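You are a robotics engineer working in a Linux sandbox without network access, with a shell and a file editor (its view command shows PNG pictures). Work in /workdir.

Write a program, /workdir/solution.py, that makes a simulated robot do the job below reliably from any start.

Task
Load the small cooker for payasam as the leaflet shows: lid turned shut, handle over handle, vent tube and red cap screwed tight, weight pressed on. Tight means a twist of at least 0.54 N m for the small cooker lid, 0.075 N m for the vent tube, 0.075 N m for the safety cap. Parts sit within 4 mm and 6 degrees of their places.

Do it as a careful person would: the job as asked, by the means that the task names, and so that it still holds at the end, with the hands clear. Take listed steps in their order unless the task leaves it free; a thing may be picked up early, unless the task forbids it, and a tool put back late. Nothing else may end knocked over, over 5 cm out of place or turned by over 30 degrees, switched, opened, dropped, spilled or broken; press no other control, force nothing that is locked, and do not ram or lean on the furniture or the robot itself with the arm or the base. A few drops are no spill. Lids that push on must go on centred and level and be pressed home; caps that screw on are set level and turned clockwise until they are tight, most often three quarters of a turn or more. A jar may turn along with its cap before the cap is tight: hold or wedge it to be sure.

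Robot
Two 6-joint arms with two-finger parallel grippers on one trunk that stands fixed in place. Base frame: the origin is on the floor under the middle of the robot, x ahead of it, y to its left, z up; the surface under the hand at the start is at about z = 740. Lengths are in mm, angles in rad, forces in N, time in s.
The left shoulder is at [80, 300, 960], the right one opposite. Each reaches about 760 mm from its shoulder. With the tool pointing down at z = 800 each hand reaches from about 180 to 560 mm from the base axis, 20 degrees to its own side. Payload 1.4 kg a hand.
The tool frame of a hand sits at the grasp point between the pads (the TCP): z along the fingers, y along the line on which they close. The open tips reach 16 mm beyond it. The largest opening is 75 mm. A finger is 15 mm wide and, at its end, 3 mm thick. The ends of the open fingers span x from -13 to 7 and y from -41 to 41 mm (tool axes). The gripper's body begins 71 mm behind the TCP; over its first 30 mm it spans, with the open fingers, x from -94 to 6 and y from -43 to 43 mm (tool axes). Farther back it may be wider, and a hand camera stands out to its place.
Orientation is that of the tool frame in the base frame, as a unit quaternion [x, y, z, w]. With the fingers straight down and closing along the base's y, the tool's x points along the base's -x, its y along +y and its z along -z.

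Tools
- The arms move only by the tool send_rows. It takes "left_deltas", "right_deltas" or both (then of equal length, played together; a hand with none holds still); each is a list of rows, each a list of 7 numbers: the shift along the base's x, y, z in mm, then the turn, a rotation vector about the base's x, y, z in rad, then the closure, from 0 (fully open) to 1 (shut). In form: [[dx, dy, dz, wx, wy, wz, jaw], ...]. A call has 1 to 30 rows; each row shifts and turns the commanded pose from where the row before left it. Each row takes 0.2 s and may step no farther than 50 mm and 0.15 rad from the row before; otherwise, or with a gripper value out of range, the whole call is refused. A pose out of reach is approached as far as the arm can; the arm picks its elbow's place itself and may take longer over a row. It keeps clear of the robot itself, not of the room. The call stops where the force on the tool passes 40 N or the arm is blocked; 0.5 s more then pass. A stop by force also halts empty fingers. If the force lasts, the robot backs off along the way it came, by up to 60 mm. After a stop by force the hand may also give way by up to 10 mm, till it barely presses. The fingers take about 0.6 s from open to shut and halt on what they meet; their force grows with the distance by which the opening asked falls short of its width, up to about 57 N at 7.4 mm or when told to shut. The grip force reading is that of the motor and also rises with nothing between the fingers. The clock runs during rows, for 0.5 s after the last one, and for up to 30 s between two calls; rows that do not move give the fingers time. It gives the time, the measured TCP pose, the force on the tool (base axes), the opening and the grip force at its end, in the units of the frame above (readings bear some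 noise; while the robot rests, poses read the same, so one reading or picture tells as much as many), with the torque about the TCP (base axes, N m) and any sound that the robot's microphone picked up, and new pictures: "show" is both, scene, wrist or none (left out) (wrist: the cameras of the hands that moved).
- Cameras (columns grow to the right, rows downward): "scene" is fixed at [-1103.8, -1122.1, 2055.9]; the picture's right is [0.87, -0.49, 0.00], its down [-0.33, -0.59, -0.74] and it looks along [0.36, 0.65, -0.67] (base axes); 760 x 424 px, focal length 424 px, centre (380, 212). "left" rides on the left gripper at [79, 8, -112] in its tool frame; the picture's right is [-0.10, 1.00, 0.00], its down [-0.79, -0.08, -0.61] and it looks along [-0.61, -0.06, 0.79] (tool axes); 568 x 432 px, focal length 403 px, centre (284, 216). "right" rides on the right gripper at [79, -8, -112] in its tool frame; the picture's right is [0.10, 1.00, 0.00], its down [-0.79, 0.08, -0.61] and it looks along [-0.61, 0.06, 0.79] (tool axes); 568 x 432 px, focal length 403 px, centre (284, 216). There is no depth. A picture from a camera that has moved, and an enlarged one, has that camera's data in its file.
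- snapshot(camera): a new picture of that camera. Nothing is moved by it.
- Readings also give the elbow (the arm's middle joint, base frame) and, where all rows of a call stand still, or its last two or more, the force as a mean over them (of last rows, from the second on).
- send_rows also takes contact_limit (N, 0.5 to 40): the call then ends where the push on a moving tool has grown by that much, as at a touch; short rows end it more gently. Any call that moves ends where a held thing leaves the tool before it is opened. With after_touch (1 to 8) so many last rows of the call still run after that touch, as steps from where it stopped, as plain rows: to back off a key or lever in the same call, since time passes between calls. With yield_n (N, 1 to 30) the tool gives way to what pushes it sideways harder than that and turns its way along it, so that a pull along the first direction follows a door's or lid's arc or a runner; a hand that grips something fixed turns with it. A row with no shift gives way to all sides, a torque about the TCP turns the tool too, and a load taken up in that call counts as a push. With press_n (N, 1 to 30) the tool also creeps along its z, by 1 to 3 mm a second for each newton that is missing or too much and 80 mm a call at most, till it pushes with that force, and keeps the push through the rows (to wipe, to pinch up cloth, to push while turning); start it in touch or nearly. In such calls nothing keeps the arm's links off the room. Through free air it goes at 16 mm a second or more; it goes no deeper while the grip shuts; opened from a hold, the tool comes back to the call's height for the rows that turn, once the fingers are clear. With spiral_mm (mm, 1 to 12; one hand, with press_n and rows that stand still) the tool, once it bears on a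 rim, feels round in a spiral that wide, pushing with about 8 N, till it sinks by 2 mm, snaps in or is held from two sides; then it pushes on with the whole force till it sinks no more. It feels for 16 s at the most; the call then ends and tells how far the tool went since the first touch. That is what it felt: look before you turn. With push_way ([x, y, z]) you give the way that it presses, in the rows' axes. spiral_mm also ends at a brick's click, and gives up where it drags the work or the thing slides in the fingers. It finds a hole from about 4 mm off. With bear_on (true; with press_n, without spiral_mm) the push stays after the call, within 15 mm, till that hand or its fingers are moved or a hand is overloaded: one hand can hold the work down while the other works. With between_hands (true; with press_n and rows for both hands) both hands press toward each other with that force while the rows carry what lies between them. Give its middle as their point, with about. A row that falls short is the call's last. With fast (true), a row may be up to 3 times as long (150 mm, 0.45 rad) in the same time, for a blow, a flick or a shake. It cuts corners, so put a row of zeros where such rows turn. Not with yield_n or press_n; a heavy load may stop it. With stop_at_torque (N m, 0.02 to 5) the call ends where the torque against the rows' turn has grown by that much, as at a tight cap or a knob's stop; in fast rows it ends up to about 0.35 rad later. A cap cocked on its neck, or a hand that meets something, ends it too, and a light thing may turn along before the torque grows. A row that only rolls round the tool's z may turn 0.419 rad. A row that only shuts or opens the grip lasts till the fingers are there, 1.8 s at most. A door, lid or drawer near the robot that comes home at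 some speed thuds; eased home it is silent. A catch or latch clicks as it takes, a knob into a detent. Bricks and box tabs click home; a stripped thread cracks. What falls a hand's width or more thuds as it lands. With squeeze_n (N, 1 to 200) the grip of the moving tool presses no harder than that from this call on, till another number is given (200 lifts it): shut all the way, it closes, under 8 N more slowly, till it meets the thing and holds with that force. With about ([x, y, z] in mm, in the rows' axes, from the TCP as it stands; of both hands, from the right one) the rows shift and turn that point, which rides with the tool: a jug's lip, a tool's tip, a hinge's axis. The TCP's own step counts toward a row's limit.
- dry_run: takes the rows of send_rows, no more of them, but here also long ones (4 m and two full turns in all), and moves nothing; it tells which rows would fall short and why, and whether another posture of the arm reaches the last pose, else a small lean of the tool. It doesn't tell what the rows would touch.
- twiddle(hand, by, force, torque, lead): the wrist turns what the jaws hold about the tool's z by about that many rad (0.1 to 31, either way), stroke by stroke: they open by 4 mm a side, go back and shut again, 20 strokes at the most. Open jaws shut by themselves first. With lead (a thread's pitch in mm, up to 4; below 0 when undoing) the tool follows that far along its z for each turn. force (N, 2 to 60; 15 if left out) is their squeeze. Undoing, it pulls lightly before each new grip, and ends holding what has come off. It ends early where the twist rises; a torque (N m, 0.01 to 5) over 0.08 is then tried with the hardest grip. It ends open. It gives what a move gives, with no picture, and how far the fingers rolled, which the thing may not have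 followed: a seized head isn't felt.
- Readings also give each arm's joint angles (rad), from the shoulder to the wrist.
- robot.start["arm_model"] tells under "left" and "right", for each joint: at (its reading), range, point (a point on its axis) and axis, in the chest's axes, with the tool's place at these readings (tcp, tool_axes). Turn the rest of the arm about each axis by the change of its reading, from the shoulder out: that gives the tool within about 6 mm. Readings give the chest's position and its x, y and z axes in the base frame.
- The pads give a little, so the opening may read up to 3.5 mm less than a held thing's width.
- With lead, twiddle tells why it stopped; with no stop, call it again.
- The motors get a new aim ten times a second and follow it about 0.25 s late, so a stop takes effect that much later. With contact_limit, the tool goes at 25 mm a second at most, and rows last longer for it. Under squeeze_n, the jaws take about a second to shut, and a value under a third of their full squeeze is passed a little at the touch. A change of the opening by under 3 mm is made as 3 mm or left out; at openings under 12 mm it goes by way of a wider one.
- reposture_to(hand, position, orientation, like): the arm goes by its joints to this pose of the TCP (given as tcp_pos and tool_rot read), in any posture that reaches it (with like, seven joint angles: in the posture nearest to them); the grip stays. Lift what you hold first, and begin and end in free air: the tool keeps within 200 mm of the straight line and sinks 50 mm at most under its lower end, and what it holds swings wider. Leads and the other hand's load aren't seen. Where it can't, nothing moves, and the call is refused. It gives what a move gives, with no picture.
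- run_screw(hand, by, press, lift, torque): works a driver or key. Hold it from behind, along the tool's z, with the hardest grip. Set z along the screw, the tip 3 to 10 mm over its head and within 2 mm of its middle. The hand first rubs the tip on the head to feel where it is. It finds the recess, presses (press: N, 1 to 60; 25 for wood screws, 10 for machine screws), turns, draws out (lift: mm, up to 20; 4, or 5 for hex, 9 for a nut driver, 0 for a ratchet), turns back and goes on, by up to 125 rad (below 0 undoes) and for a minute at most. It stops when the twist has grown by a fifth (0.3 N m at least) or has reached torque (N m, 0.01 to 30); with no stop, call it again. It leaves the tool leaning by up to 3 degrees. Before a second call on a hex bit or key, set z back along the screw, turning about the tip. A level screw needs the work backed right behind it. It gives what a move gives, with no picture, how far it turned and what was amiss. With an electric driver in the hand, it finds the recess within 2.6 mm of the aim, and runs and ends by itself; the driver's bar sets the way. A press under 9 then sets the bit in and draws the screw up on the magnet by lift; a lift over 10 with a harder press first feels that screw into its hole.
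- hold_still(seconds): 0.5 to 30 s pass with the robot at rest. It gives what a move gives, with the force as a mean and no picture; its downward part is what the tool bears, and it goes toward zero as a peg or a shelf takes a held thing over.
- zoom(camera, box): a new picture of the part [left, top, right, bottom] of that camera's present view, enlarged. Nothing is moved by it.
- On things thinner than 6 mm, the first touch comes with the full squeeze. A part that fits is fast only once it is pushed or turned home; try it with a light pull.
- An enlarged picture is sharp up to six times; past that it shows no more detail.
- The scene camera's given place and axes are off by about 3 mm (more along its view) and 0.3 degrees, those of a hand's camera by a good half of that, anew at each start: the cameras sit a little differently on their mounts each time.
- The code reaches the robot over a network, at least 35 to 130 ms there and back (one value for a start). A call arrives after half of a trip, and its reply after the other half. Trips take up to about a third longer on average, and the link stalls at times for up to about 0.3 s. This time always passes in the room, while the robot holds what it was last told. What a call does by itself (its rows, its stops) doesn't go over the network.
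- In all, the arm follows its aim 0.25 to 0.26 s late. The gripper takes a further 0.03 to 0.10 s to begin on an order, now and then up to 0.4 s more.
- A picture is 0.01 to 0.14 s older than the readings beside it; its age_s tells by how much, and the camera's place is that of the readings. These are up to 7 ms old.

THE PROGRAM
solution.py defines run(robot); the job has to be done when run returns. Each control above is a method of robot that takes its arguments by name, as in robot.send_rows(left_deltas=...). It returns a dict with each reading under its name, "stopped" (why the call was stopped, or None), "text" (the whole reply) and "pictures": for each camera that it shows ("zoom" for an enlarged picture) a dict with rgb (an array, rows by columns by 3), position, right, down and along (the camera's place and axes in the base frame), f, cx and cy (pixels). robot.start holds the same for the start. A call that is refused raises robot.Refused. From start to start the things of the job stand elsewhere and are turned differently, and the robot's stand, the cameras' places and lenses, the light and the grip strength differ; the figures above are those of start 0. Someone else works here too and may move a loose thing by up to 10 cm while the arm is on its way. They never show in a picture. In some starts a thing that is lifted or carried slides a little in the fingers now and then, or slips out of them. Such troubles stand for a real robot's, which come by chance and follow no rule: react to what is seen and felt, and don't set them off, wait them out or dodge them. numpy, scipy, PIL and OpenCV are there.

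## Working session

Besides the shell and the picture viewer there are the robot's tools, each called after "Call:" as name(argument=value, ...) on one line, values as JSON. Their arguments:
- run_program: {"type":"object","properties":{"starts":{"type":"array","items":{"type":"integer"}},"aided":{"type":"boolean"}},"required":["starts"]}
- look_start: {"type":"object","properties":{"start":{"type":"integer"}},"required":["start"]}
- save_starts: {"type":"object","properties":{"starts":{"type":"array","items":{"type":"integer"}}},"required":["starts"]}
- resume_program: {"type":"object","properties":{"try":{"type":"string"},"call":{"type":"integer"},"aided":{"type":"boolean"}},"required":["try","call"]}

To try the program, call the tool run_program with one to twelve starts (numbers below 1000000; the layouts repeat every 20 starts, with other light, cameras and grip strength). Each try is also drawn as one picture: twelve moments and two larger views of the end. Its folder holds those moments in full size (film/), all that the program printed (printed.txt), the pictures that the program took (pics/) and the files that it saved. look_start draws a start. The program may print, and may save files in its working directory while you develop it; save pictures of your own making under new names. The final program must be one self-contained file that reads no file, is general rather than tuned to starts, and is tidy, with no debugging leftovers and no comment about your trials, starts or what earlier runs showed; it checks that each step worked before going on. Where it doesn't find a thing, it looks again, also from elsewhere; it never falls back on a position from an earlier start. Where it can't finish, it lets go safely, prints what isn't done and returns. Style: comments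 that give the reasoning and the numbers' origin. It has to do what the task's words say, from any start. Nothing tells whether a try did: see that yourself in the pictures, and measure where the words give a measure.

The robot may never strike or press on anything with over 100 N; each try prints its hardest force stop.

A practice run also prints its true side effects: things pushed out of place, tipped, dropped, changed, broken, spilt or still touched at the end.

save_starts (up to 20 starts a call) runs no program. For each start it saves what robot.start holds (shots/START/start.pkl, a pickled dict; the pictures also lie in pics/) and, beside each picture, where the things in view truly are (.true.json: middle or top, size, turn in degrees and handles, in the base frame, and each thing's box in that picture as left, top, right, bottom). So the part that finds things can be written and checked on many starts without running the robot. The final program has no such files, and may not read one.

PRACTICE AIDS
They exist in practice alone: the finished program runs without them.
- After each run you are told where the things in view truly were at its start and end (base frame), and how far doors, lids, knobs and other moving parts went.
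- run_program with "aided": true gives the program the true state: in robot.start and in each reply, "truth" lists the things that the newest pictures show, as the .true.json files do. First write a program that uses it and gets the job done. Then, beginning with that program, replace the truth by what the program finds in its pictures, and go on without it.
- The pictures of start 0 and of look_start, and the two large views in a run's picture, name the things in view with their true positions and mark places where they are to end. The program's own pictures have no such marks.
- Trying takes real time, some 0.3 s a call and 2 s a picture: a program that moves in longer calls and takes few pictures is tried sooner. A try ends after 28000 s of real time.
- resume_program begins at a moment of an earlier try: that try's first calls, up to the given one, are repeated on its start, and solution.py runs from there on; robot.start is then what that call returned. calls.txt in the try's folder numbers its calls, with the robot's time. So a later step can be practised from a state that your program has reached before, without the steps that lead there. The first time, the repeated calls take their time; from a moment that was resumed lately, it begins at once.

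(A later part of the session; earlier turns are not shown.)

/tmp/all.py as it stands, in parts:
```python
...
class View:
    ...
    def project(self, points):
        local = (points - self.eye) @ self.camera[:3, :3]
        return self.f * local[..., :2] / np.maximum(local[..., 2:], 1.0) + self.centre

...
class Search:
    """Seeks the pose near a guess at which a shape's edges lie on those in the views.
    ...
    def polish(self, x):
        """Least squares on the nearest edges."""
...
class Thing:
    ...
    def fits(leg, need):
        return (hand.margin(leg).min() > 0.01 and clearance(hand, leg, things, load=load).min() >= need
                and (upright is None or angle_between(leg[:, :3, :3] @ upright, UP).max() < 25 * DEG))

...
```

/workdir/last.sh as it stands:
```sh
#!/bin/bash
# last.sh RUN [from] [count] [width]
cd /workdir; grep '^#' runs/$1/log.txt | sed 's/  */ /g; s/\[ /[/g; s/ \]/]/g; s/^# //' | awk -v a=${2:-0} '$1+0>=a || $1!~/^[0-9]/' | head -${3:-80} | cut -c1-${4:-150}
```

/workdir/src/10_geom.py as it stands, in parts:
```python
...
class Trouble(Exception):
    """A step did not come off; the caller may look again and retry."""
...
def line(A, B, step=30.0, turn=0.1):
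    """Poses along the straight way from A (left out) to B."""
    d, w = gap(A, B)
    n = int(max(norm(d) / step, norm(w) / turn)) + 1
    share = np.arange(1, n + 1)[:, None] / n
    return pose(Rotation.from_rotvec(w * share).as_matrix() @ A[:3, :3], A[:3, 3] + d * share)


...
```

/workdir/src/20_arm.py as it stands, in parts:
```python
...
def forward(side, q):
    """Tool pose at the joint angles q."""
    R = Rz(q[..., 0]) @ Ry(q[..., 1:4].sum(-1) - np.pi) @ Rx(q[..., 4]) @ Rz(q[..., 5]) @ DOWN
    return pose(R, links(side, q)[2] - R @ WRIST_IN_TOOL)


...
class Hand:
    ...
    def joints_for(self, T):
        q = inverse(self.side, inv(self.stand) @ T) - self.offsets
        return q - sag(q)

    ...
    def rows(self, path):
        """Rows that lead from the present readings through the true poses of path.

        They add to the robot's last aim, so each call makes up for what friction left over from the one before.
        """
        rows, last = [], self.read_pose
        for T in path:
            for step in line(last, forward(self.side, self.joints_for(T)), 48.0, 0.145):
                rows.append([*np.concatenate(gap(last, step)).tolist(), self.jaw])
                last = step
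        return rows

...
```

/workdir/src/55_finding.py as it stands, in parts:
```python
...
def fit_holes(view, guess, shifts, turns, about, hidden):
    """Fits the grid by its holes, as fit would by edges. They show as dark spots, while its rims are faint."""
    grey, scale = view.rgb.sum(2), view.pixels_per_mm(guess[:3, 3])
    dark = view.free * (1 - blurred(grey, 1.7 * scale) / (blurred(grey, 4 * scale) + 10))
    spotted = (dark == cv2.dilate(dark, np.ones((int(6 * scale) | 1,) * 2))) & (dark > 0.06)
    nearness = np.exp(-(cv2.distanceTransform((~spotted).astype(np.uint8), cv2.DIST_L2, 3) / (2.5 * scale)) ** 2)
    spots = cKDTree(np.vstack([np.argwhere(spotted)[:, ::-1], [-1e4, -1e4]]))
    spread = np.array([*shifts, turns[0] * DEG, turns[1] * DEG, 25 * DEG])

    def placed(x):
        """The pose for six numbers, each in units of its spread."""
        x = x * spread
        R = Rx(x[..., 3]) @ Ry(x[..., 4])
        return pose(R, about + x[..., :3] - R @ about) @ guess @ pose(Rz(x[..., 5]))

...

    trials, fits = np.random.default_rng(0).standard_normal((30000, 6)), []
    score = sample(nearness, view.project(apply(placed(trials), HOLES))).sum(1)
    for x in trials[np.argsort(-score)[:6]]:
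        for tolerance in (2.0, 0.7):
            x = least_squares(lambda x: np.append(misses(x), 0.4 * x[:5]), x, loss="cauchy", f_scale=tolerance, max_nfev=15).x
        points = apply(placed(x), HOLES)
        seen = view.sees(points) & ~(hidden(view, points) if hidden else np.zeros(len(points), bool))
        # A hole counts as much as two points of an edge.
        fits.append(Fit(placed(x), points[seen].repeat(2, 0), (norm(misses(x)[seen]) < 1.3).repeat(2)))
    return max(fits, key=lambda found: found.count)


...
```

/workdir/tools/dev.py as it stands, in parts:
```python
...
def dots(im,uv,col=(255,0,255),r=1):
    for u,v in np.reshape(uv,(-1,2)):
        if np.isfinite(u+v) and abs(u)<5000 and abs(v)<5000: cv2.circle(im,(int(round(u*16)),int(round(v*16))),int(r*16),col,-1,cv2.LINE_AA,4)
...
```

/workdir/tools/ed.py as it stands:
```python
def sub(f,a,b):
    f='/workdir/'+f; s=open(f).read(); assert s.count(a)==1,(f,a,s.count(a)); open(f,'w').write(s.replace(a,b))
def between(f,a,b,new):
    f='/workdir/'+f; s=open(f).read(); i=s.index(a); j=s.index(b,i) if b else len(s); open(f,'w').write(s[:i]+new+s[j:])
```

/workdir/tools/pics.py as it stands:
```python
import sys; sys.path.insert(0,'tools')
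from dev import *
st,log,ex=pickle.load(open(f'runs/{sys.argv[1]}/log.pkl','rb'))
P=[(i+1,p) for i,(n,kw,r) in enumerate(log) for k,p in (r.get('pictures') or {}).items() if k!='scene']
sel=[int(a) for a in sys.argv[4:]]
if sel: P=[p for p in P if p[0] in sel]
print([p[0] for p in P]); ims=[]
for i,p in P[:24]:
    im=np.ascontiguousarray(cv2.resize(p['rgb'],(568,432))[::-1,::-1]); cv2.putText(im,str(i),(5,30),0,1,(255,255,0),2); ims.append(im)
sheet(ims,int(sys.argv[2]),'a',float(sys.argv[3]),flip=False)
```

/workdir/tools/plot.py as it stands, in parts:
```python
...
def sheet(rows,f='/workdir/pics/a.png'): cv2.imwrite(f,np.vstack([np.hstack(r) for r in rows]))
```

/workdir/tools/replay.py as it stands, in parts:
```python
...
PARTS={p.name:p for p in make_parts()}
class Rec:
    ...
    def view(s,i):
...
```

```bash
cd /workdir && grep -n "class Trouble" -A3 src/*.py; python3 - <<'E'
import sys; sys.path.insert(0,'tools')
from ed import *
sub('src/55_finding.py','''    nearness = np.exp(-(cv2.distanceTransform((~spotted).astype(np.uint8), cv2.DIST_L2, 3) / (2.5 * scale)) ** 2)''',
'''    nearness = np.exp(-(cv2.distanceTransform((~spotted).astype(np.uint8), cv2.DIST_L2, 3).clip(0, 500) / (2.5 * scale)) ** 2)''')
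sub('src/55_finding.py','''        # A hole counts as much as two points of an edge.
        fits.append(Fit(placed(x), points''','''        # A hole counts as much as two points of an edge. How the round grid is turned is of no use to the caller.
        fits.append(Fit(placed(x * [1, 1, 1, 1, 1, 0]), points''')
sub('src/20_arm.py','''        for T in path:
            for step in line(last, forward(self.side, self.joints_for(T)), 48.0, 0.145):''','''        for q in map(self.joints_for, path):
            if q[2] < 0:
                raise Trouble(f"the {self.side} hand would have to go beyond its reach")
            for step in line(last, forward(self.side, q), 48.0, 0.145):''')
E
./last.sh 046_start64 0 3000 170 | sed -n '/CHECKPOINT gasket/,$p' | head -40; ./last.sh 046_start64 0 3000 170 | grep -E "lid" | head -3
```

```text
src/10_geom.py:15:class Trouble(Exception):
src/10_geom.py-16-    """A step did not come off; the caller may look again and retry."""
src/10_geom.py-17-
src/10_geom.py-18-
351 CHECKPOINT gasket
354 fit see_lid lid r s0.44 n74 d[4.24 -4.5 -16.18] tilt9.1 err[-77.27 -422.89 91.82]
354 see_lid False apart34.0 TRUE[84.61 418.42 4.] y-88 t0 TRUE[377.71 -142.45 740.] y140 t0
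354 plan lid right 2.44 pick[382. -156. 893.] z[0.05 0.15 -0.99] place[386. -145. 910.] z[0. 0. -1.] w7.8
357 fit fit_level lid r s0.22 n45 d[-4.81 3.83 1.02] tilt9.1 err[-82.07 -419.06 92.84]
357 fit fit_level lid r s0.31 n61 d[0.06 0.54 -0.16] tilt9.1 err[-82.01 -418.53 92.68]
357 TROUBLE the lid is not where it was
360 fit see_lid lid r s0.53 n120 d[9.19 10.73 -6.58] tilt1.3 err[-68.08 -412.16 85.25]
363 fit fit_level lid r s0.27 n69 d[-1.37 5.64 -11.23] tilt9.1 err[-78.64 -417.26 80.59]
363 fit fit_level lid r s0.33 n88 d[-0.68 -0.4 -1.88] tilt9.1 err[-79.32 -417.66 78.71]
363 large lid None
402 large lid None
402 TROUBLE the lid is nowhere to be seen
443 small vent tube s0.83 n208 tilt90 err [4.27 2.12 2.38]
443 small weight
448 small weight s0.84 n151 tilt90 err [3.88 0.93 3.12]
452 small red cap s0.58 n80 tilt2 err [3.82 1.33 3.45]
455 fit see_lid lid r s0.55 n121 d[9.73 9.92 -6.84] tilt1.3 err[-67.54 -412.97 84.98]
458 fit fit_level lid r s0.15 n37 d[2.33 3.35 -4.31] tilt9.1 err[-74.94 -419.54 87.51]
458 fit fit_level lid r s0.22 n58 d[-0.35 -0.51 0.29] tilt9.1 err[-75.29 -420.05 87.8]
458 large lid s0.34 err[169.92 -342.12 93.23]
461 fit fit_level lid r s0.16 n43 d[0.1 1.27 1.34] tilt0.0 err[170.02 -340.85 93.16]
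461 fit fit_level lid r s0.25 n70 d[-0.97 -0.13 1.47] tilt0.0 err[169.06 -340.98 94.63]
461 large lid None
499 large lid None
499 TROUBLE the lid is nowhere to be seen
502 fit see_lid lid r s0.17 n46 d[5.9 -3.1 1.85] tilt11.2 err[175.83 -345.22 93.68]
505 fit fit_level lid r s0.11 n31 d[7.96 -3.29 -1.36] tilt0.0 err[177.89 -345.41 90.46]
505 fit fit_level lid r s0.30 n81 d[0.63 -0.46 -0.95] tilt0.0 err[178.51 -345.87 89.51]
505 large lid s0.31 err[322.09 -266.92 90.44]
509 fit fit_level lid l s0.18 n51 d[-6.54 -0.14 3.34] tilt0.0 err[315.55 -267.06 95.17]
509 large lid None
547 large lid None
547 TROUBLE the lid is nowhere to be seen
588 small vent tube s0.84 n210 tilt90 err [3.79 -0. 2.19]
588 small weight
593 small weight
598 small weight s0.84 n150 tilt90 err [4.39 1.45 3.35]
602 small red cap s0.68 n98 tilt0 err [4.09 1.19 4.13]
605 fit see_lid lid r s0.19 n57 d[3.44 -14.14 3.63] tilt6.7 err[325.53 -281.05 95.46]
39 large lid s0.69 err[2.95 0.3 -0.91]
354 fit see_lid lid r s0.44 n74 d[4.24 -4.5 -16.18] tilt9.1 err[-77.27 -422.89 91.82]
354 see_lid False apart34.0 TRUE[84.61 418.42 4.] y-88 t0 TRUE[377.71 -142.45 740.] y140 t0
```

```bash
cd /workdir && ./last.sh 046_start67 0 3000 170 | sed -n '/CHECKPOINT red cap/,$p' | grep -v "large\|on_post" | head -36; sed -n 135,165p src/55_finding.py
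```

```text
763 CHECKPOINT red cap
766 fit fit_level lid r s0.73 n164 d[-0.48 0.04 -0.18] tilt0.0 err[2.68 -0.53 -0.18]
771 small weight s0.74 n146 tilt90 err [2.94 -0.28 0.86]
771 plan weight right 1.45 pick[396. -513. 768.] z[-0.11 0.37 -0.92] place[426. -300. 769.] z[0.74 0. -0.68] w25.0
775 fit measure weight r s0.31 n65 d[0.48 -0.36 -2.58] tilt86.7 err[3.46 -0.53 -2.07]
775 fit measure weight r s0.32 n63 d[0.54 0.49 1.77] tilt89.4 err[3.47 0.25 1.46]
775 TROUBLE the weight is not where it was
779 fit fit_level lid r s0.69 n156 d[0.24 -0.46 -0.05] tilt0.0 err[2.92 -0.99 -0.05]
784 small weight s0.59 n126 tilt90 err [3.06 0.69 -0.06]
784 plan weight right 0.96 pick[396. -512. 768.] z[-0.1 0.37 -0.92] place[426. -300. 769.] z[0.74 0. -0.68] w25.0
788 fit measure weight r s0.28 n60 d[0.18 -1.5 -2.29] tilt86.2 err[3.49 -0.74 -1.63]
788 fit measure weight r s0.30 n60 d[0.81 -0.82 0.27] tilt87.0 err[3.84 -0.25 0.7]
788 TROUBLE the weight is not where it was
831 small weight
838 small weight
845 small weight
849 small weight
853 small weight
857 small weight
861 small weight
866 small weight
870 fit fit_level lid r s0.73 n165 d[0.42 -0.66 0.17] tilt0.0 err[3.35 -1.65 0.17]
913 small weight s0.57 n116 tilt90 err [3.7 -1.02 -0.01]
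913 plan weight right 0.45 pick[397. -514. 768.] z[-0.1 0.36 -0.93] place[426. -300. 769.] z[0.74 0. -0.68] w25.0
918 fit measure weight r s0.33 n68 d[-0.4 0.34 -2.37] tilt86.6 err[3.46 -0.41 -1.84]
918 fit measure weight r s0.28 n55 d[0.54 0.73 -2.84] tilt86.7 err[4.07 -0.22 -2.32]
918 TROUBLE the weight is not where it was
922 fit fit_level lid r s0.72 n163 d[0.32 0.15 -0.01] tilt0.0 err[3.67 -1.5 -0.01]
927 small weight s0.64 n134 tilt89 err [3.04 -0.48 0.62]
927 plan weight right -0.00 pick[397. -513. 769.] z[-0.09 0.35 -0.93] place[426. -300. 769.] z[0.74 0. -0.68] w25.0
931 fit measure weight r s0.24 n52 d[-0.53 -0.79 -3.6] tilt85.5 err[3.44 -0.78 -2.72]
931 fit measure weight r s0.28 n56 d[0.24 -0.06 -1.47] tilt85.9 err[3.75 -0.34 -0.72]
931 TROUBLE the weight is not where it was
973 small weight s0.56 n115 tilt90 err [3.89 -0.1 -1.26]
977 fit fit_level lid r s0.68 n155 d[-1.32 0.46 -0.59] tilt0.0 err[2.35 -1.04 -0.59]
983 small weight s0.56 n114 tilt90 err [4.37 0.77 -0.89]
    centre = pose(p=near * [1, 1, 0] + UP * (floor + part.radius))
    lying = [T @ pose(Ry(tilt * DEG)) @ at(z=-0.35 * part.height) for T in centre @ SPIN for tilt in part.lies]
    guesses = [best_of(part.shape(apply(inv(T), view.eye))[::2], shifted(T, shifts), [view], 1.0, View.closeness)
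               for T in [raised(centre, -part.radius), *lying]]
    guesses = guesses[:1] + sorted(guesses[1:], key=lambda guess: -guess[1])[:4]
    found = max((fit_part(part, view, T, (1.5, 1.5, 3), (3, 3, 5), apply(T, UP * part.height / 2)) for T, _ in guesses),
                key=lambda found: found.support)
    if not borne_out(found, 0.25 if part.face == "red" else 0.5):
        return None
    red = np.median(sample(view.greenness(), view.project((found.points + found.points.mean(0)) / 2))) < -0.4
    return found if red == (part.face == "red") else None


def resting(part, T, eye, floor):
    """A small part's fitted pose, moved along the line of sight till it rests on the floor; its y axis lies level."""
    middle, axis = apply(T, UP * part.height / 2), T[:3, 2] if T[2, 2] < 0.9 else UP
    R = Rz(bearing(axis)) @ Ry(angle_between(axis, UP))
    height = floor - ((part.corners - UP * part.height / 2) @ R.T)[:, 2].min()
    return pose(R, middle + (middle - eye) * (height - middle[2]) / (middle - eye)[2]) @ at(z=-part.height / 2)


def colour_map(views, z, known):
    """For each place on the map the shares of the views that show it coloured, grey, glinting and red.

    What the known things cover in a view is left out. Places that no view shows have no shares.
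    """
    votes, seen = np.zeros(MAP.shape[:2] + (4,), np.float32), np.zeros(MAP.shape[:2] + (1,), np.float32)
    for view in views:
        free = view.free.copy()
        for thing in known:
            for solid in thing.solids:
```

```bash
cd /workdir && python3 tools/pics.py 046_start67 3 0.7 771 774 775 && sed -n 60,149p src/50_parts.py && cat tools/hits.py
```

```text
[771, 774, 775]


def lathe(profile, creases):
    """The shape of a solid turned part: the outline of its profile (radius, z) and the circles at its creases."""
    radii, heights = np.array(profile, float).T
    sharp = [ring(radius, z, 1.2) for radius, z in creases]
    faces = np.diff([(0, heights[0]), *profile, (0, heights[-1])], axis=0)
    soft = [(ring(*corner, 1.2), faces[k:k + 2]) for k, corner in enumerate(profile) if corner not in creases]
    circles = np.concatenate([circle for circle, _ in soft])
    normals = np.concatenate([unit(circle[:, :1] * [1, 1, 0]) * pair[:, 1:] - UP * pair[:, :1] for circle, pair in soft])
    z = np.arange(heights[0] + 0.4, heights[-1], 0.8)
    r = np.interp(z, heights, radii)
    slope = (np.interp(z + 0.01, heights, radii) - r) / 0.01

    def shape(eye):
        # A soft corner shows only where one of its two faces is turned away.
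        edges = [*sharp, circles[(normals * (eye - circles[:, :1])).sum(2).prod(1) < 0]]
        # The outline runs where the surface's normal is square to the line of sight.
        cosine = (r + slope * (eye[2] - z)) / max(norm(eye[:2]), 1e-6)
        on = np.abs(cosine) < 0.98
        for s in (1, -1):
            out = heading(bearing(eye) + s * np.arccos(cosine[on]))
            edges.append(np.stack([out * r[on, None] + UP * z[on, None], unit(out * slope[on, None] + UP)], 1))
        edges = np.concatenate(edges)
        ray = edges[:, :1] + unit(eye - edges[:, :1]) * np.geomspace(0.6, 40, 24)[:, None]
        inside = norm(ray[..., :2]) < np.interp(ray[..., 2], heights, radii, -1, -1) - 0.15
        return edges[~inside.any(1)]
    return shape


STUD = lathe([(10.4, -2), (10.4, 0), (3.9, 0.01), (3.9, 7), (2.95, 9)], [(10.4, 0), (3.9, 0.01), (2.95, 9)])


class Part(Thing):
    """A thing of the job.

    circles are the rims (radius, z) by which a large part is told from above, and lies the tilts (degrees)
    at which a small one can rest on its side. Lying steel mirrors the table along its flanks, and may then
    look a seventh thinner than it is: slim is its shape in that case.
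    """

    def __init__(self, name, solids, shape, circles=(), face=None, lies=(90,), slim=None):
        super().__init__(name, solids)
        self.shape, self.circles, self.face, self.lies, self.slim = shape, circles, face, lies, slim
        self.height, self.radius = self.corners[:, 2].max(), solids[0].outer
        self.small, self.handled = not circles, self.corners[:, 0].max() > 100

    @property
    def middle(self):
        return apply(self.T, UP * (self.height / 2 if self.small else self.circles[0][1]))

    @property
    def body(self):
        """The part without its handles."""
        return Thing(self.name, [solid for solid in self.solids if isinstance(solid, Ring)], self.T)


def make_parts():
    def pan(name, face):
        return Part(name, [Ring(52, 54.5, 5, 36), Ring(0, 54, 0, 24)], rims((53.7, 36, 0), (51.2, 36, 0), (54.2, 5, 1)),
                    [(53.7, 36), (51.2, 36)], face)

    def stud(x):
        return [Ring(0, 10, 0, BOSS_TOP, x), Ring(0, 4, 0, STUD_TOP, x)]

    def vent(k):
        return lathe([(10 * k, 0), (10 * k, 13), (7 * k, 15), (7 * k, 18), (4 * k, 18.9), (4 * k, 30.4), (2.75, 32)],
                     [(10 * k, 0), (5, 0), (10 * k, 13), (7 * k, 15), (7 * k, 18), (2.75, 32), (1.3, 32)])

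    def weight(k):
        return lathe([(12.45 * k, 0), (12.45 * k, 19.4), (11.1 * k, 20.95), (6.3, 21), (11.35, 25.9), (11.35, 32), (10.8, 34), (8.8, 34.9)],
                     [(12.45 * k, 0), (11.1 * k, 20.95)])

    return (
        Part("cooker", [Ring(COOKER_BORE, 89, 118, COOKER_RIM), Ring(COOKER_BORE, 78, 0, COOKER_RIM), Ring(0, 78, 0, 4),
                        Box((78, 190), (-15, 15), (85, 100)), Box((-105, -78), (-25, 25), (85, 102))],
             cooker_shape, [(COOKER_BORE, COOKER_RIM), (87, COOKER_RIM)]),
        Part("grid", [Ring(57, 60, 9, 18), Ring(0, 60, 9, 12), Ring(0, 52, 0, 9)],
             rims((60, 18, 0), (57, 18, 0), (60, 9, 1), (57, 12, -1)), [(60, 18), (57, 18)], "holed"),
        pan("dal pan", "yellow"),
        pan("jaggery pan", "brown"),
        Part("pan cover", [Ring(0, 56, 0, 10), Ring(0, 30, 0, 12), Ring(0, 10, 12, 26)],
             rims((56.3, 9, 0), (9.9, 23.6, 0)), [(56.3, 9)], face="plain"),
        Part("gasket", [Ring(70, 85, 5, 10.5), Ring(70, 73, 0, 5)],
             rims((85, 10.5, -1), (85, 6, 1), (70, 10.5, 1), (70.2, 0, -1)), [(85, 10.5), (70, 10.5)]),
        Part("lid", [Ring(0, 93, 0, 18), Ring(0, 75, 0, 28), Ring(0, 45, 0, 36), *stud(0), *stud(OUTER_STUD),
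                     Box((93, 190), (-15, 15), (3, 17))], lid_shape, [(93, LID_EDGE)], "plain"),
        Part("vent tube", [Ring(0, 10, 0, 13), Ring(0, 7, 13, 18), Ring(0, 4, 18, 32)], vent(1), lies=(90, 109), slim=vent(0.86)),
        Part("red cap", [Ring(0, 10, 0, 15)], lathe([(10, 0), (10, 12.5), (9, 15)], [(10, 0), (9, 15)]), face="red"),
        Part("weight", [Ring(0, 12.5, 0, 21), Ring(0, 11.4, 21, 35)], weight(1), slim=weight(0.86)))
# hits.py RUN name cols scale calls... : refit (polish) and draw hits green, misses magenta
import sys; sys.path.insert(0,'/workdir/tools')
from replay import *
r=Rec(sys.argv[1]); ims=[]; nm=sys.argv[2]
for i in map(int,sys.argv[5:]):
    v=r.view(i); f=max((f for f in r.fits(i) if f[1]==nm),key=lambda f:f[5]); k=2
    F=Search(PARTS[nm].shape,[v],f[2],(1,1,1),(.3,.3,1),grain=.25 if PARTS[nm].small else .5).polish(np.zeros(6)); print(i,round(f[5],2),round(F.support,2),F.count)
    im=cv2.resize(u8(v),None,fx=k,fy=k,interpolation=cv2.INTER_CUBIC); uv=(v.project(F.points)+.5)*k-.5
    dots(im,uv[F.hits],(0,200,0),1.6); dots(im,uv[~F.hits],(255,0,255),1.6)
    ims.append(np.ascontiguousarray(im[:680][::-1,::-1]))
sheet(ims,int(sys.argv[3]),'a',float(sys.argv[4])/2,flip=False)
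```

View /workdir/pics/a.png

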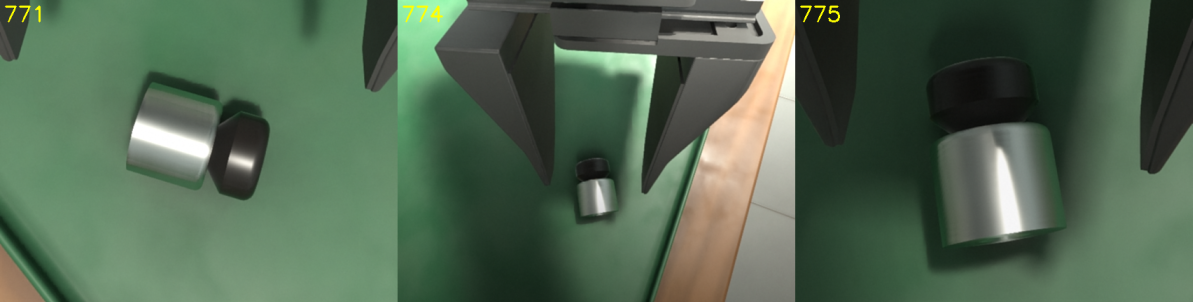

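```bash
cd /workdir && sed -n 1,400p src/30_vision.py | sed -n '/^class View/,$p' | head -215; python3 tools/hits.py 046_start67 weight 2 1.0 775 918
```

```text
class View:
    """A hand camera's picture with the joint angles at which it was taken."""

    def __init__(self, hand, picture):
        self.hand, self.joints, self.opening = hand, hand.joints, hand.width
        self.rgb = picture["rgb"].astype(np.float32)
        self.f, self.centre = picture["f"], np.array([picture["cx"], picture["cy"]]) - 0.5
        self.whole = hand.whole
        # The square root evens out edges in light and shade.
        root = np.sqrt(blurred(self.rgb, 0.7) + 4)
        self.slope = np.concatenate([cv2.Scharr(root, -1, 1, 0), cv2.Scharr(root, -1, 0, 1)], 2) / 32
        self._edge_maps = {}
        self.update()

    def update(self):
        """Takes over the hand's newest calibration."""
        self.tool = self.hand.tool_at(self.joints)
        self.camera = self.tool @ self.hand.mount
        self.eye = self.camera[:3, 3]
        self.free = self._not_gripper()

    def _not_gripper(self):
        free = np.ones(self.rgb.shape[:2], np.uint8)
        scale = self.f / self.whole["f"]
        free[max(0, int(self.centre[1] + (RACK_ROW - self.whole["cy"]) * scale)):] = 0
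        for s in (1, -1):
            outline = np.vstack([FINGER_FRONT[::-1], FINGER_BACK, [[7, 0, -71]]]) + [0, self.opening / 2, 0]
            polygon = np.round(self.project(apply(self.tool, outline * [1, s, 1]))).astype(np.int32)
            cv2.fillPoly(free, [polygon], 0)
            cv2.polylines(free, [polygon], True, 0, int(10 * scale))
        free[[0, 1, -2, -1]], free[:, [0, 1, -2, -1]] = 0, 0
        return free.astype(np.float32)

    def project(self, points):
        local = (points - self.eye) @ self.camera[:3, :3]
        return self.f * local[..., :2] / np.maximum(local[..., 2:], 1.0) + self.centre

    def local_rays(self, uv):
        return np.concatenate([(uv - self.centre) / self.f, np.ones(np.shape(uv)[:-1] + (1,))], -1)

    def on_plane(self, uv, z):
        d = self.local_rays(np.asarray(uv, float)) @ self.camera[:3, :3].T
        return self.eye + d * (z - self.eye[2]) / np.minimum(d[..., 2:], -0.02)

    def pixels_per_mm(self, point):
        return self.f / max((point - self.eye) @ self.camera[:3, 2], 1.0)

    def sees(self, points):
        return sample(self.free, self.project(points)) > 0.99

    def greenness(self, sigma=0.8):
        """(G - R) / (G + R): about 0.2 on the trays, -0.16 on the wood and 0 on steel and rubber."""
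        c = blurred(self.rgb, sigma)
        return (c[..., 1] - c[..., 0]) / (c[..., 1] + c[..., 0] + 8)

    def edge_map(self, sigma):
        """Edge strength (0 to 1) times the cosine and sine of twice the edge's angle, blurred."""
        sigma = 2.0 ** round(np.log2(max(sigma, 0.5)))
        if not self._edge_maps:
            gx, gy = self.slope[..., :3], self.slope[..., 3:]
            xx, yy, xy = (gx * gx).sum(2), (gy * gy).sum(2), (gx * gy).sum(2)
            self._edge_maps[0.5] = np.dstack([xx - yy, 2 * xy]) * (self.free / (xx + yy + 0.6))[..., None]
        if sigma not in self._edge_maps:
            self._edge_maps[sigma] = blurred(self._edge_maps[0.5], sigma)
        return self._edge_maps[sigma]

    def agreement(self, points, tangents, blur_mm):
        """How well the picture's edges lie along the given ones, point by point."""
        uv = self.project(points)
        t = unit(self.project(points + tangents) - uv)
        found = sample(self.edge_map(blur_mm * self.pixels_per_mm(points.reshape(-1, 3).mean(0))), uv)
        return found[..., 0] * (t[..., 1] ** 2 - t[..., 0] ** 2) - found[..., 1] * 2 * t[..., 0] * t[..., 1]

    def closeness(self, points, tangents, reach_mm):
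        """Point by point the strength of the best edge within reach that runs about the given way.

        Unlike agreement, this makes no more of a bundle of streaks than of one outline.
        """
        size = 2 * int(reach_mm * self.pixels_per_mm(points.reshape(-1, 3).mean(0))) + 1
        if ("reach", size) not in self._edge_maps:
            edges, disc = self.edge_map(0.5), cv2.getStructuringElement(cv2.MORPH_ELLIPSE, (size, size))
            strength = norm(edges)
            self._edge_maps["reach", size] = np.array([cv2.dilate(strength * (edges @ way[:2] > 0.85 * strength), disc)
                                                       for way in heading(np.arange(12) * np.pi / 6)])
        uv = self.project(points)
        twice = 2 * bearing(self.project(points + tangents) - uv) + np.pi
        u, v = np.moveaxis(np.clip(np.round(uv), 0, np.array(self.free.shape[::-1]) - 1).astype(int), -1, 0)
        return self._edge_maps["reach", size][np.round(twice / (np.pi / 6)).astype(int) % 12, v, u]

    def nearest_edges(self, points, tangents, window):
        """For each point the edge found across it within window pixels: its place, normal and whether there is one."""
        uv = self.project(points)
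        t = unit(self.project(points + tangents) - uv)
        normal = np.stack([t[:, 1], -t[:, 0]], 1)
        steps = np.arange(-window - 0.5, window + 0.75, 0.5)
        across = uv[:, None] + normal[:, None] * steps[:, None]
        gx, gy = (sample(np.ascontiguousarray(self.slope[..., k:k + 3]), across) for k in (0, 3))
        g = cv2.GaussianBlur(norm(gx * normal[:, None, :1] + gy * normal[:, None, 1:]), (3, 1), 0)
        peak = (g[:, 1:-1] > g[:, 2:]) & (g[:, 1:-1] >= g[:, :-2]) & (g[:, 1:-1] > 0.3)
        merit = peak * np.sqrt(g[:, 1:-1]) * np.exp(-(steps[1:-1] / window) ** 2)
        k, rows = merit.argmax(1) + 1, np.arange(len(uv))
        a, b, c = g[rows, k - 1], g[rows, k], g[rows, k + 1]
        offset = steps[k] + 0.25 * (a - c) / np.minimum(a - 2 * b + c, -1e-6)
        return uv + normal * offset[:, None], normal, merit.max(1) > 0


# ---------------------------------------------------------------- fitting shapes to edges
# A shape is a function of the eye's place in the thing's own frame. It gives the points and
# tangents of the edges seen from there, as an array (n, 2, 3).

def ring(radius, z=0.0, spacing=5.0, centre=(0, 0)):
    a = np.linspace(0, 2 * np.pi, max(24, int(2 * np.pi * radius / spacing)), endpoint=False)
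    return np.stack([radius * heading(a) + [*centre, z], heading(a + np.pi / 2)], 1)


def segment(a, b, spacing=4.0):
    a, b = np.array(a, float), np.array(b, float)
    n = max(2, int(norm(b - a) / spacing))
    return np.stack([a + (b - a) * ((np.arange(n) + 0.5) / n)[:, None], np.tile(unit(b - a), (n, 1))], 1)


def polyline(points, spacing=4.0):
    return np.concatenate([segment(a, b, spacing) for a, b in zip(points[:-1], points[1:])])


def seen_edges(shape, view, T, hidden):
    edges = shape(apply(inv(T), view.eye))
    points, tangents = apply(T, edges[:, 0]), edges[:, 1] @ T[:3, :3].T
    keep = view.sees(points)
    if hidden is not None:
        keep &= ~hidden(view, points)
    return points[keep], tangents[keep]


class Fit:
    """A fitted pose, with the points of the shape that are in view and which of them lie on edges."""

    def __init__(self, T, points, hits):
        self.T, self.place, self.points, self.hits = T, T[:3, 3], points, hits
        self.count = int(hits.sum())
        self.support = self.count / (len(hits) + 3)


class Search:
    """Seeks the pose near a guess at which a shape's edges lie on those in the views.

    shifts (mm) and turns (degrees, about the point about) tell how far off the guess may be along
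    the base's axes. grain is the size of the finest detail in mm. A pose is given as six numbers x.
    """

    def __init__(self, shape, views, guess, shifts, turns=(0, 0, 0), about=None, hidden=None, grain=0.5):
        self.shape, self.views, self.guess, self.hidden, self.grain = shape, views, guess, hidden, grain
        self.about = guess[:3, 3] if about is None else about
        self.spread = np.maximum(np.concatenate([shifts, np.array(turns) * DEG]), 1e-6)
        self.random = np.random.default_rng(0)

    def placed(self, x):
        return shifted(turned(self.guess, x[3:], self.about), x[:3])

    def edges(self, x):
        seen = [(view, *seen_edges(self.shape, view, self.placed(x), self.hidden)) for view in self.views]
        return [entry for entry in seen if len(entry[1])]

    def ranked(self, x, scatter, count, smear):
        """Random poses round x, best first, and the blur at which they were told apart."""
        trials = x + self.random.standard_normal((count, 6)) @ scatter.T
        turn = (Rotation.from_rotvec(trials[:, 3:]).as_matrix() @ rot(x[3:]).T).transpose(0, 2, 1)
        score, blur, edges = -0.002 * ((trials / self.spread) ** 2).sum(1), self.grain, self.edges(x)
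        total = sum(len(points) for _, points, _ in edges)
        stride = total // 180 + 1
        for view, points, tangents in edges:
            moved = (points[::stride] - self.about - x[:3]) @ turn + self.about + trials[:, None, :3]
            blur = max(self.grain, smear * np.sqrt(((moved - points[::stride]) ** 2).sum(2).mean()))
            score += view.agreement(moved, tangents[::stride] @ turn, blur).sum(1) * stride / total * (blur / self.grain) ** 0.5
        return trials[np.argsort(-score)], blur

    def narrow(self, x, scatter, rounds):
        """A random search that draws closer round its best finds round by round."""
        for _ in range(rounds):
            best, blur = self.ranked(x, scatter, 400, 0.25)
            x = best[:8].mean(0)
            scatter = np.linalg.cholesky(np.cov(best[:25].T) * 1.2 + np.diag((0.02 * self.spread) ** 2))
            if blur <= self.grain:
                break
        return x

    def polish(self, x):
        """Least squares on the nearest edges."""
        for window in (2.0, 1.5, 1.2, 1.2):
            normal_matrix, gradient = np.diag(self.spread ** -2.0), -x / self.spread ** 2
            tried, misses = np.zeros((0, 3)), np.zeros(0)
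            for view, points, tangents in self.edges(x):
                pixel = max(1.0, 0.4 * self.grain * view.pixels_per_mm(points.mean(0)))
                edge, normal, found = view.nearest_edges(points, tangents, window * pixel)
                uv = view.project(points)
                miss = np.where(found, ((edge - uv) * normal).sum(1) / pixel, 9.0)
                moves = [*np.eye(3), *(np.cross(axis, points - self.about - x[:3]) for axis in np.eye(3))]
                J = np.stack([((view.project(points + 1e-3 * m) - uv) * normal).sum(1) for m in moves], 1) * 1e3 / pixel
                # Neighbouring points err together, so each counts as if it were good to a whole pixel.
                weight = found / (1 + (miss / 0.5) ** 2) ** 2
                normal_matrix += J.T @ (J * weight[:, None])
                gradient += J.T @ (miss * weight)
                tried, misses = np.vstack([tried, points]), np.append(misses, miss)
            x = x + np.linalg.solve(normal_matrix, gradient)
        return Fit(self.placed(x), tried, np.abs(misses) < 0.6)

    def best(self):
        """A rim has edges side by side, and the first find may lie on the wrong one: so try round it, too."""
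        first = self.narrow(np.zeros(6), np.diag(self.spread), 9)
        reach = np.minimum(self.spread, np.repeat([5 * self.grain, 2 * DEG], 3))
        trials, starts = self.ranked(first, np.diag(reach), 1500, 0.0)[0][:40], [first]
        for trial in trials:
            if len(starts) < 4 and min(norm((trial - start)[:2]) for start in starts) > 2 * self.grain:
                starts.append(self.narrow(trial, np.diag(0.3 * reach), 2))
        return max(map(self.polish, starts), key=lambda found: found.support)
775 0.32 0.35 73
918 0.33 0.34 71
```

View /workdir/pics/a.png

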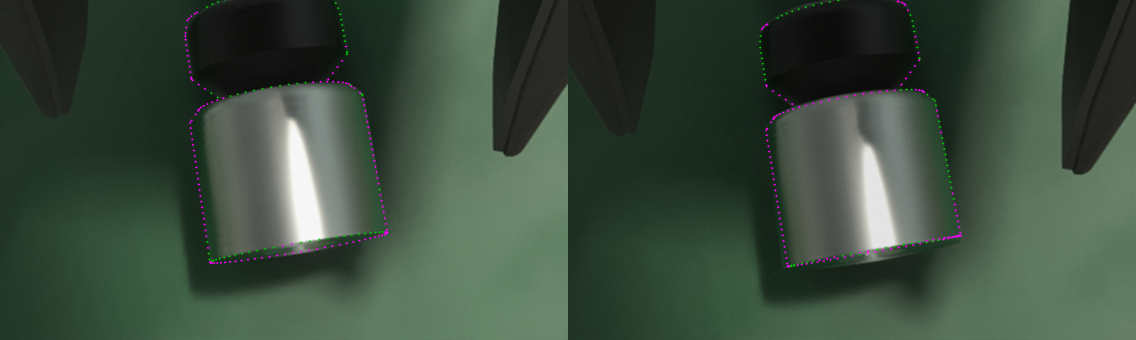

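```bash
cd /workdir && ./last.sh 046_start50 0 3000 150 | sed -n '/CHECKPOINT dal pan/,/CHECKPOINT jaggery/p' | grep -v "large [cdpgl]\|small\|fit inspect\|fit_level cooker" | head -42; for s in 53 68; do ./last.sh 046_start$s 0 3000 150 | grep -B4 "TROUBLE the lid is not"; done; ./last.sh 046_start50 0 3000 150 | grep -B6 "TROUBLE the red cap is no"
```

```text
276 CHECKPOINT dal pan
279 inspect jaggery pan False
283 fit fit_level body r s0.65 n145 d[1.95 -0.43 3.34] tilt0.0 
283 fit measure jaggery pan r s0.59 n132 d[3.65 -1.24 3.82] tilt4.3 err[7.05 0.59 3.82]
283 plan jaggery pan right 2.34 pick[517. -310. 787.] z[0.34 -0. -0.94] place[372. -104. 835.] z[0.32 -0.13 -0.94] w3
286 fit fit_level body r s0.75 n123 d[0.69 -0.4 0.54] tilt0.0 
286 fit measure jaggery pan r s0.79 n129 d[0.83 -0.43 0.39] tilt0.3 err[6.17 0.97 0.39]
289 fit fit_level body r s0.68 n98 d[0.04 0.88 -0.94] tilt0.0 
289 fit measure jaggery pan r s0.79 n115 d[1.12 0.57 -1.57] tilt0.6 err[7.15 1.56 -1.57]
292 lower 0.8 [0.8 0.4 0.4]
293 grip 2.8 [-0.3 -0.2 0.3]
295 fit regard jaggery pan r s0.77 n113 d[8.07 0.36 -0.32] tilt1.1 err[7.38 1.44 -0.01]
297 fit regard jaggery pan r s0.58 n86 d[-0.03 -0.45 -0.25] tilt1.8 err[4.89 -4.01 -3.62]
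297 fit regard jaggery pan r s0.59 n88 d[-0.05 -0.38 -0.23] tilt1.6 err[4.86 -3.95 -3.6]
297 fit regard jaggery pan r s0.29 n42 d[5.69 0.24 4.2] tilt7.9 err[10.61 -3.33 0.83]
297 fit fit_level body r s0.77 n169 d[0.92 -1.59 -1.67] tilt0.0 
304 lower 1.6 [0.7 0.5 1.9]
311 inspect jaggery pan True [-2.14 -2.44 49.05] TRUE[-3.18 -3.13 49.] y67 t4
311 LAND jaggery pan tilt2/0 w2.5 f3.1 est[0.5 -0.5 48.7] true[4.6 -0.2 52.] final[4.4 0.4 49.] t4 seen[3.2 0.6 49.1]
317 fit nudge jaggery pan r s0.35 n71 d[3.34 4.5 4.87] tilt1.3 err[6.31 4.02 4.93]
317 TROUBLE the jaggery pan is not where it was
323 inspect jaggery pan False
327 fit fit_level body r s0.60 n133 d[0.66 0.26 2.22] tilt1.3 
327 fit measure jaggery pan r s0.43 n102 d[-3.9 3.22 9.54] tilt11.1 err[-0.94 2.74 9.59]
327 plan jaggery pan None
327 plan jaggery pan None
327 TROUBLE no hand can take the part where it lies
365 large jaggery pan s0.30 err[13.41 10.19 -34.19]
383 inspect jaggery pan False
387 fit fit_level body r s0.17 n43 d[-3.95 8.26 5.49] tilt0.0 
387 fit measure jaggery pan r s0.19 n45 d[8.12 -4.8 9.73] tilt8.5 err[21.53 5.39 -39.27]
387 large jaggery pan None
387 large jaggery pan None
387 large jaggery pan s0.72 err[4. -0.1 1.67]
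390 fit fit_level body r s0.65 n162 d[-1.24 -0.6 0.41] tilt3.0 
390 fit measure jaggery pan r s0.63 n157 d[-0.98 -0.67 0.66] tilt2.1 err[3.02 -0.76 2.33]
390 plan jaggery pan None
390 plan jaggery pan None
390 TROUBLE no hand can take the part where it lies
393 inspect jaggery pan False
397 fit fit_level body r s0.57 n137 d[0.67 0.73 -0.64] tilt2.1 
397 fit measure jaggery pan r s0.61 n143 d[1.44 -0.11 -1.71] tilt3.4 err[4.46 -0.87 0.62]
455 fit fit_level lid l s0.56 n105 d[-0.34 0.04 0.19] tilt0.0 err[-0.1 1.3 0.62]
455 fit measure lid l s0.69 n122 d[0.65 1.23 0.73] tilt0.3 err[0.13 1.27 0.73]
459 fit fit_level lid l s0.64 n116 d[-0.07 0.8 0.72] tilt0.0 err[0.18 2.05 0.72]
459 fit measure lid l s0.68 n123 d[-0. 0.74 0.64] tilt0.2 err[0.24 2. 0.64]
459 TROUBLE the lid is not where it was
470 fit fit_level lid l s0.70 n109 d[-0.41 1.64 -0.79] tilt0.0 err[3.25 1.17 -0.79]
470 fit measure lid l s0.72 n111 d[0.1 1.73 -0.84] tilt0.2 err[3.76 1.26 -0.84]
472 fit fit_level lid l s0.72 n123 d[-0.19 0.08 -0.01] tilt0.0 err[3.06 1.25 -0.01]
472 fit measure lid l s0.73 n126 d[0.16 0.14 -0.13] tilt0.1 err[3.41 1.31 -0.13]
472 TROUBLE the lid is not where it was
839 on_post red cap 3.25 TRUE[25.65 -46.02 164.] y-79 t0 TRUE[340.35 -143.98 740.] y120 t0
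843 grip 19.5 [-2.3 -1.7 0.1]
846 twist red cap 200 M 0.04 TRUE[25.65 -46.02 163.] y83 t0
848 fit on_post red cap r s0.29 n36 d[1.33 -2.45 2.12] tilt4.5 err[5.35 -1.88 1.6]
848 fit on_post shape r s0.24 n36 d[0.34 -0.4 0.94] tilt0.0 
848 on_post red cap None TRUE[25.65 -46.02 163.] y83 t0 TRUE[340.35 -143.98 740.] y120 t0
848 TROUBLE the red cap is no longer on its stud
```

```bash
cd /workdir && ./last.sh 046_start50 317 90 150 | grep "fit inspect\|^[0-9]* inspect" | head -12; cat > /tmp/h.py <<'E'
import sys; sys.path.insert(0,'/workdir/tools')
from replay import *
ims=[]
for run,nm,i in (('046_start53','lid',459),('046_start68','lid',472),('046_start50','jaggery pan',317),('046_start50','jaggery pan',323)):
    r=Rec(run); v=r.view(i); f=max((f for f in r.fits(i) if f[1]==nm),key=lambda f:f[5]); k=2
    F=Search(PARTS[nm].shape,[v],f[2],(1,1,1),(.3,.3,1)).polish(np.zeros(6))
    im=cv2.resize(u8(v),None,fx=k,fy=k,interpolation=cv2.INTER_CUBIC); uv=(v.project(F.points)+.5)*k-.5
    dots(im,uv[F.hits],(0,200,0),1.6); dots(im,uv[~F.hits],(255,0,255),1.6)
    ims.append(np.ascontiguousarray(im[:680][::-1,::-1]))
sheet(ims,2,'a',0.6,flip=False)
E
python3 /tmp/h.py
```

```text
323 fit inspect jaggery pan r s0.38 n67 d[-2.53 -1.85 2.] tilt0.1 err[3.78 0.1 0.]
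323 fit inspect jaggery pan r s0.37 n65 d[-3.47 -2.17 4.17] tilt1.8 err[2.84 -0.22 2.17]
323 inspect jaggery pan False
383 fit inspect jaggery pan r s0.38 n70 d[-2.76 -1.91 1.44] tilt0.1 err[3.14 0.4 -0.56]
383 fit inspect jaggery pan r s0.36 n65 d[-3.42 -2.81 4.] tilt1.3 err[2.48 -0.5 2.]
383 inspect jaggery pan False
393 fit inspect jaggery pan r s0.34 n60 d[-2.73 -1.95 1.56] tilt0.1 err[2.88 -0.06 -0.44]
393 fit inspect jaggery pan r s0.37 n64 d[-3.3 -2.78 4.87] tilt1.4 err[2.31 -0.89 2.87]
393 inspect jaggery pan False
453 fit inspect jaggery pan r s0.39 n72 d[-2.62 -2. 1.83] tilt0.3 err[3.56 0.01 -0.17]
453 fit inspect jaggery pan r s0.51 n93 d[-6.38 -1.43 6.28] tilt8.3 err[-0.19 0.58 4.28]
453 inspect jaggery pan True [-6.38 -1.43 53.28] TRUE[-3.18 -3.13 49.] y67 t4
```

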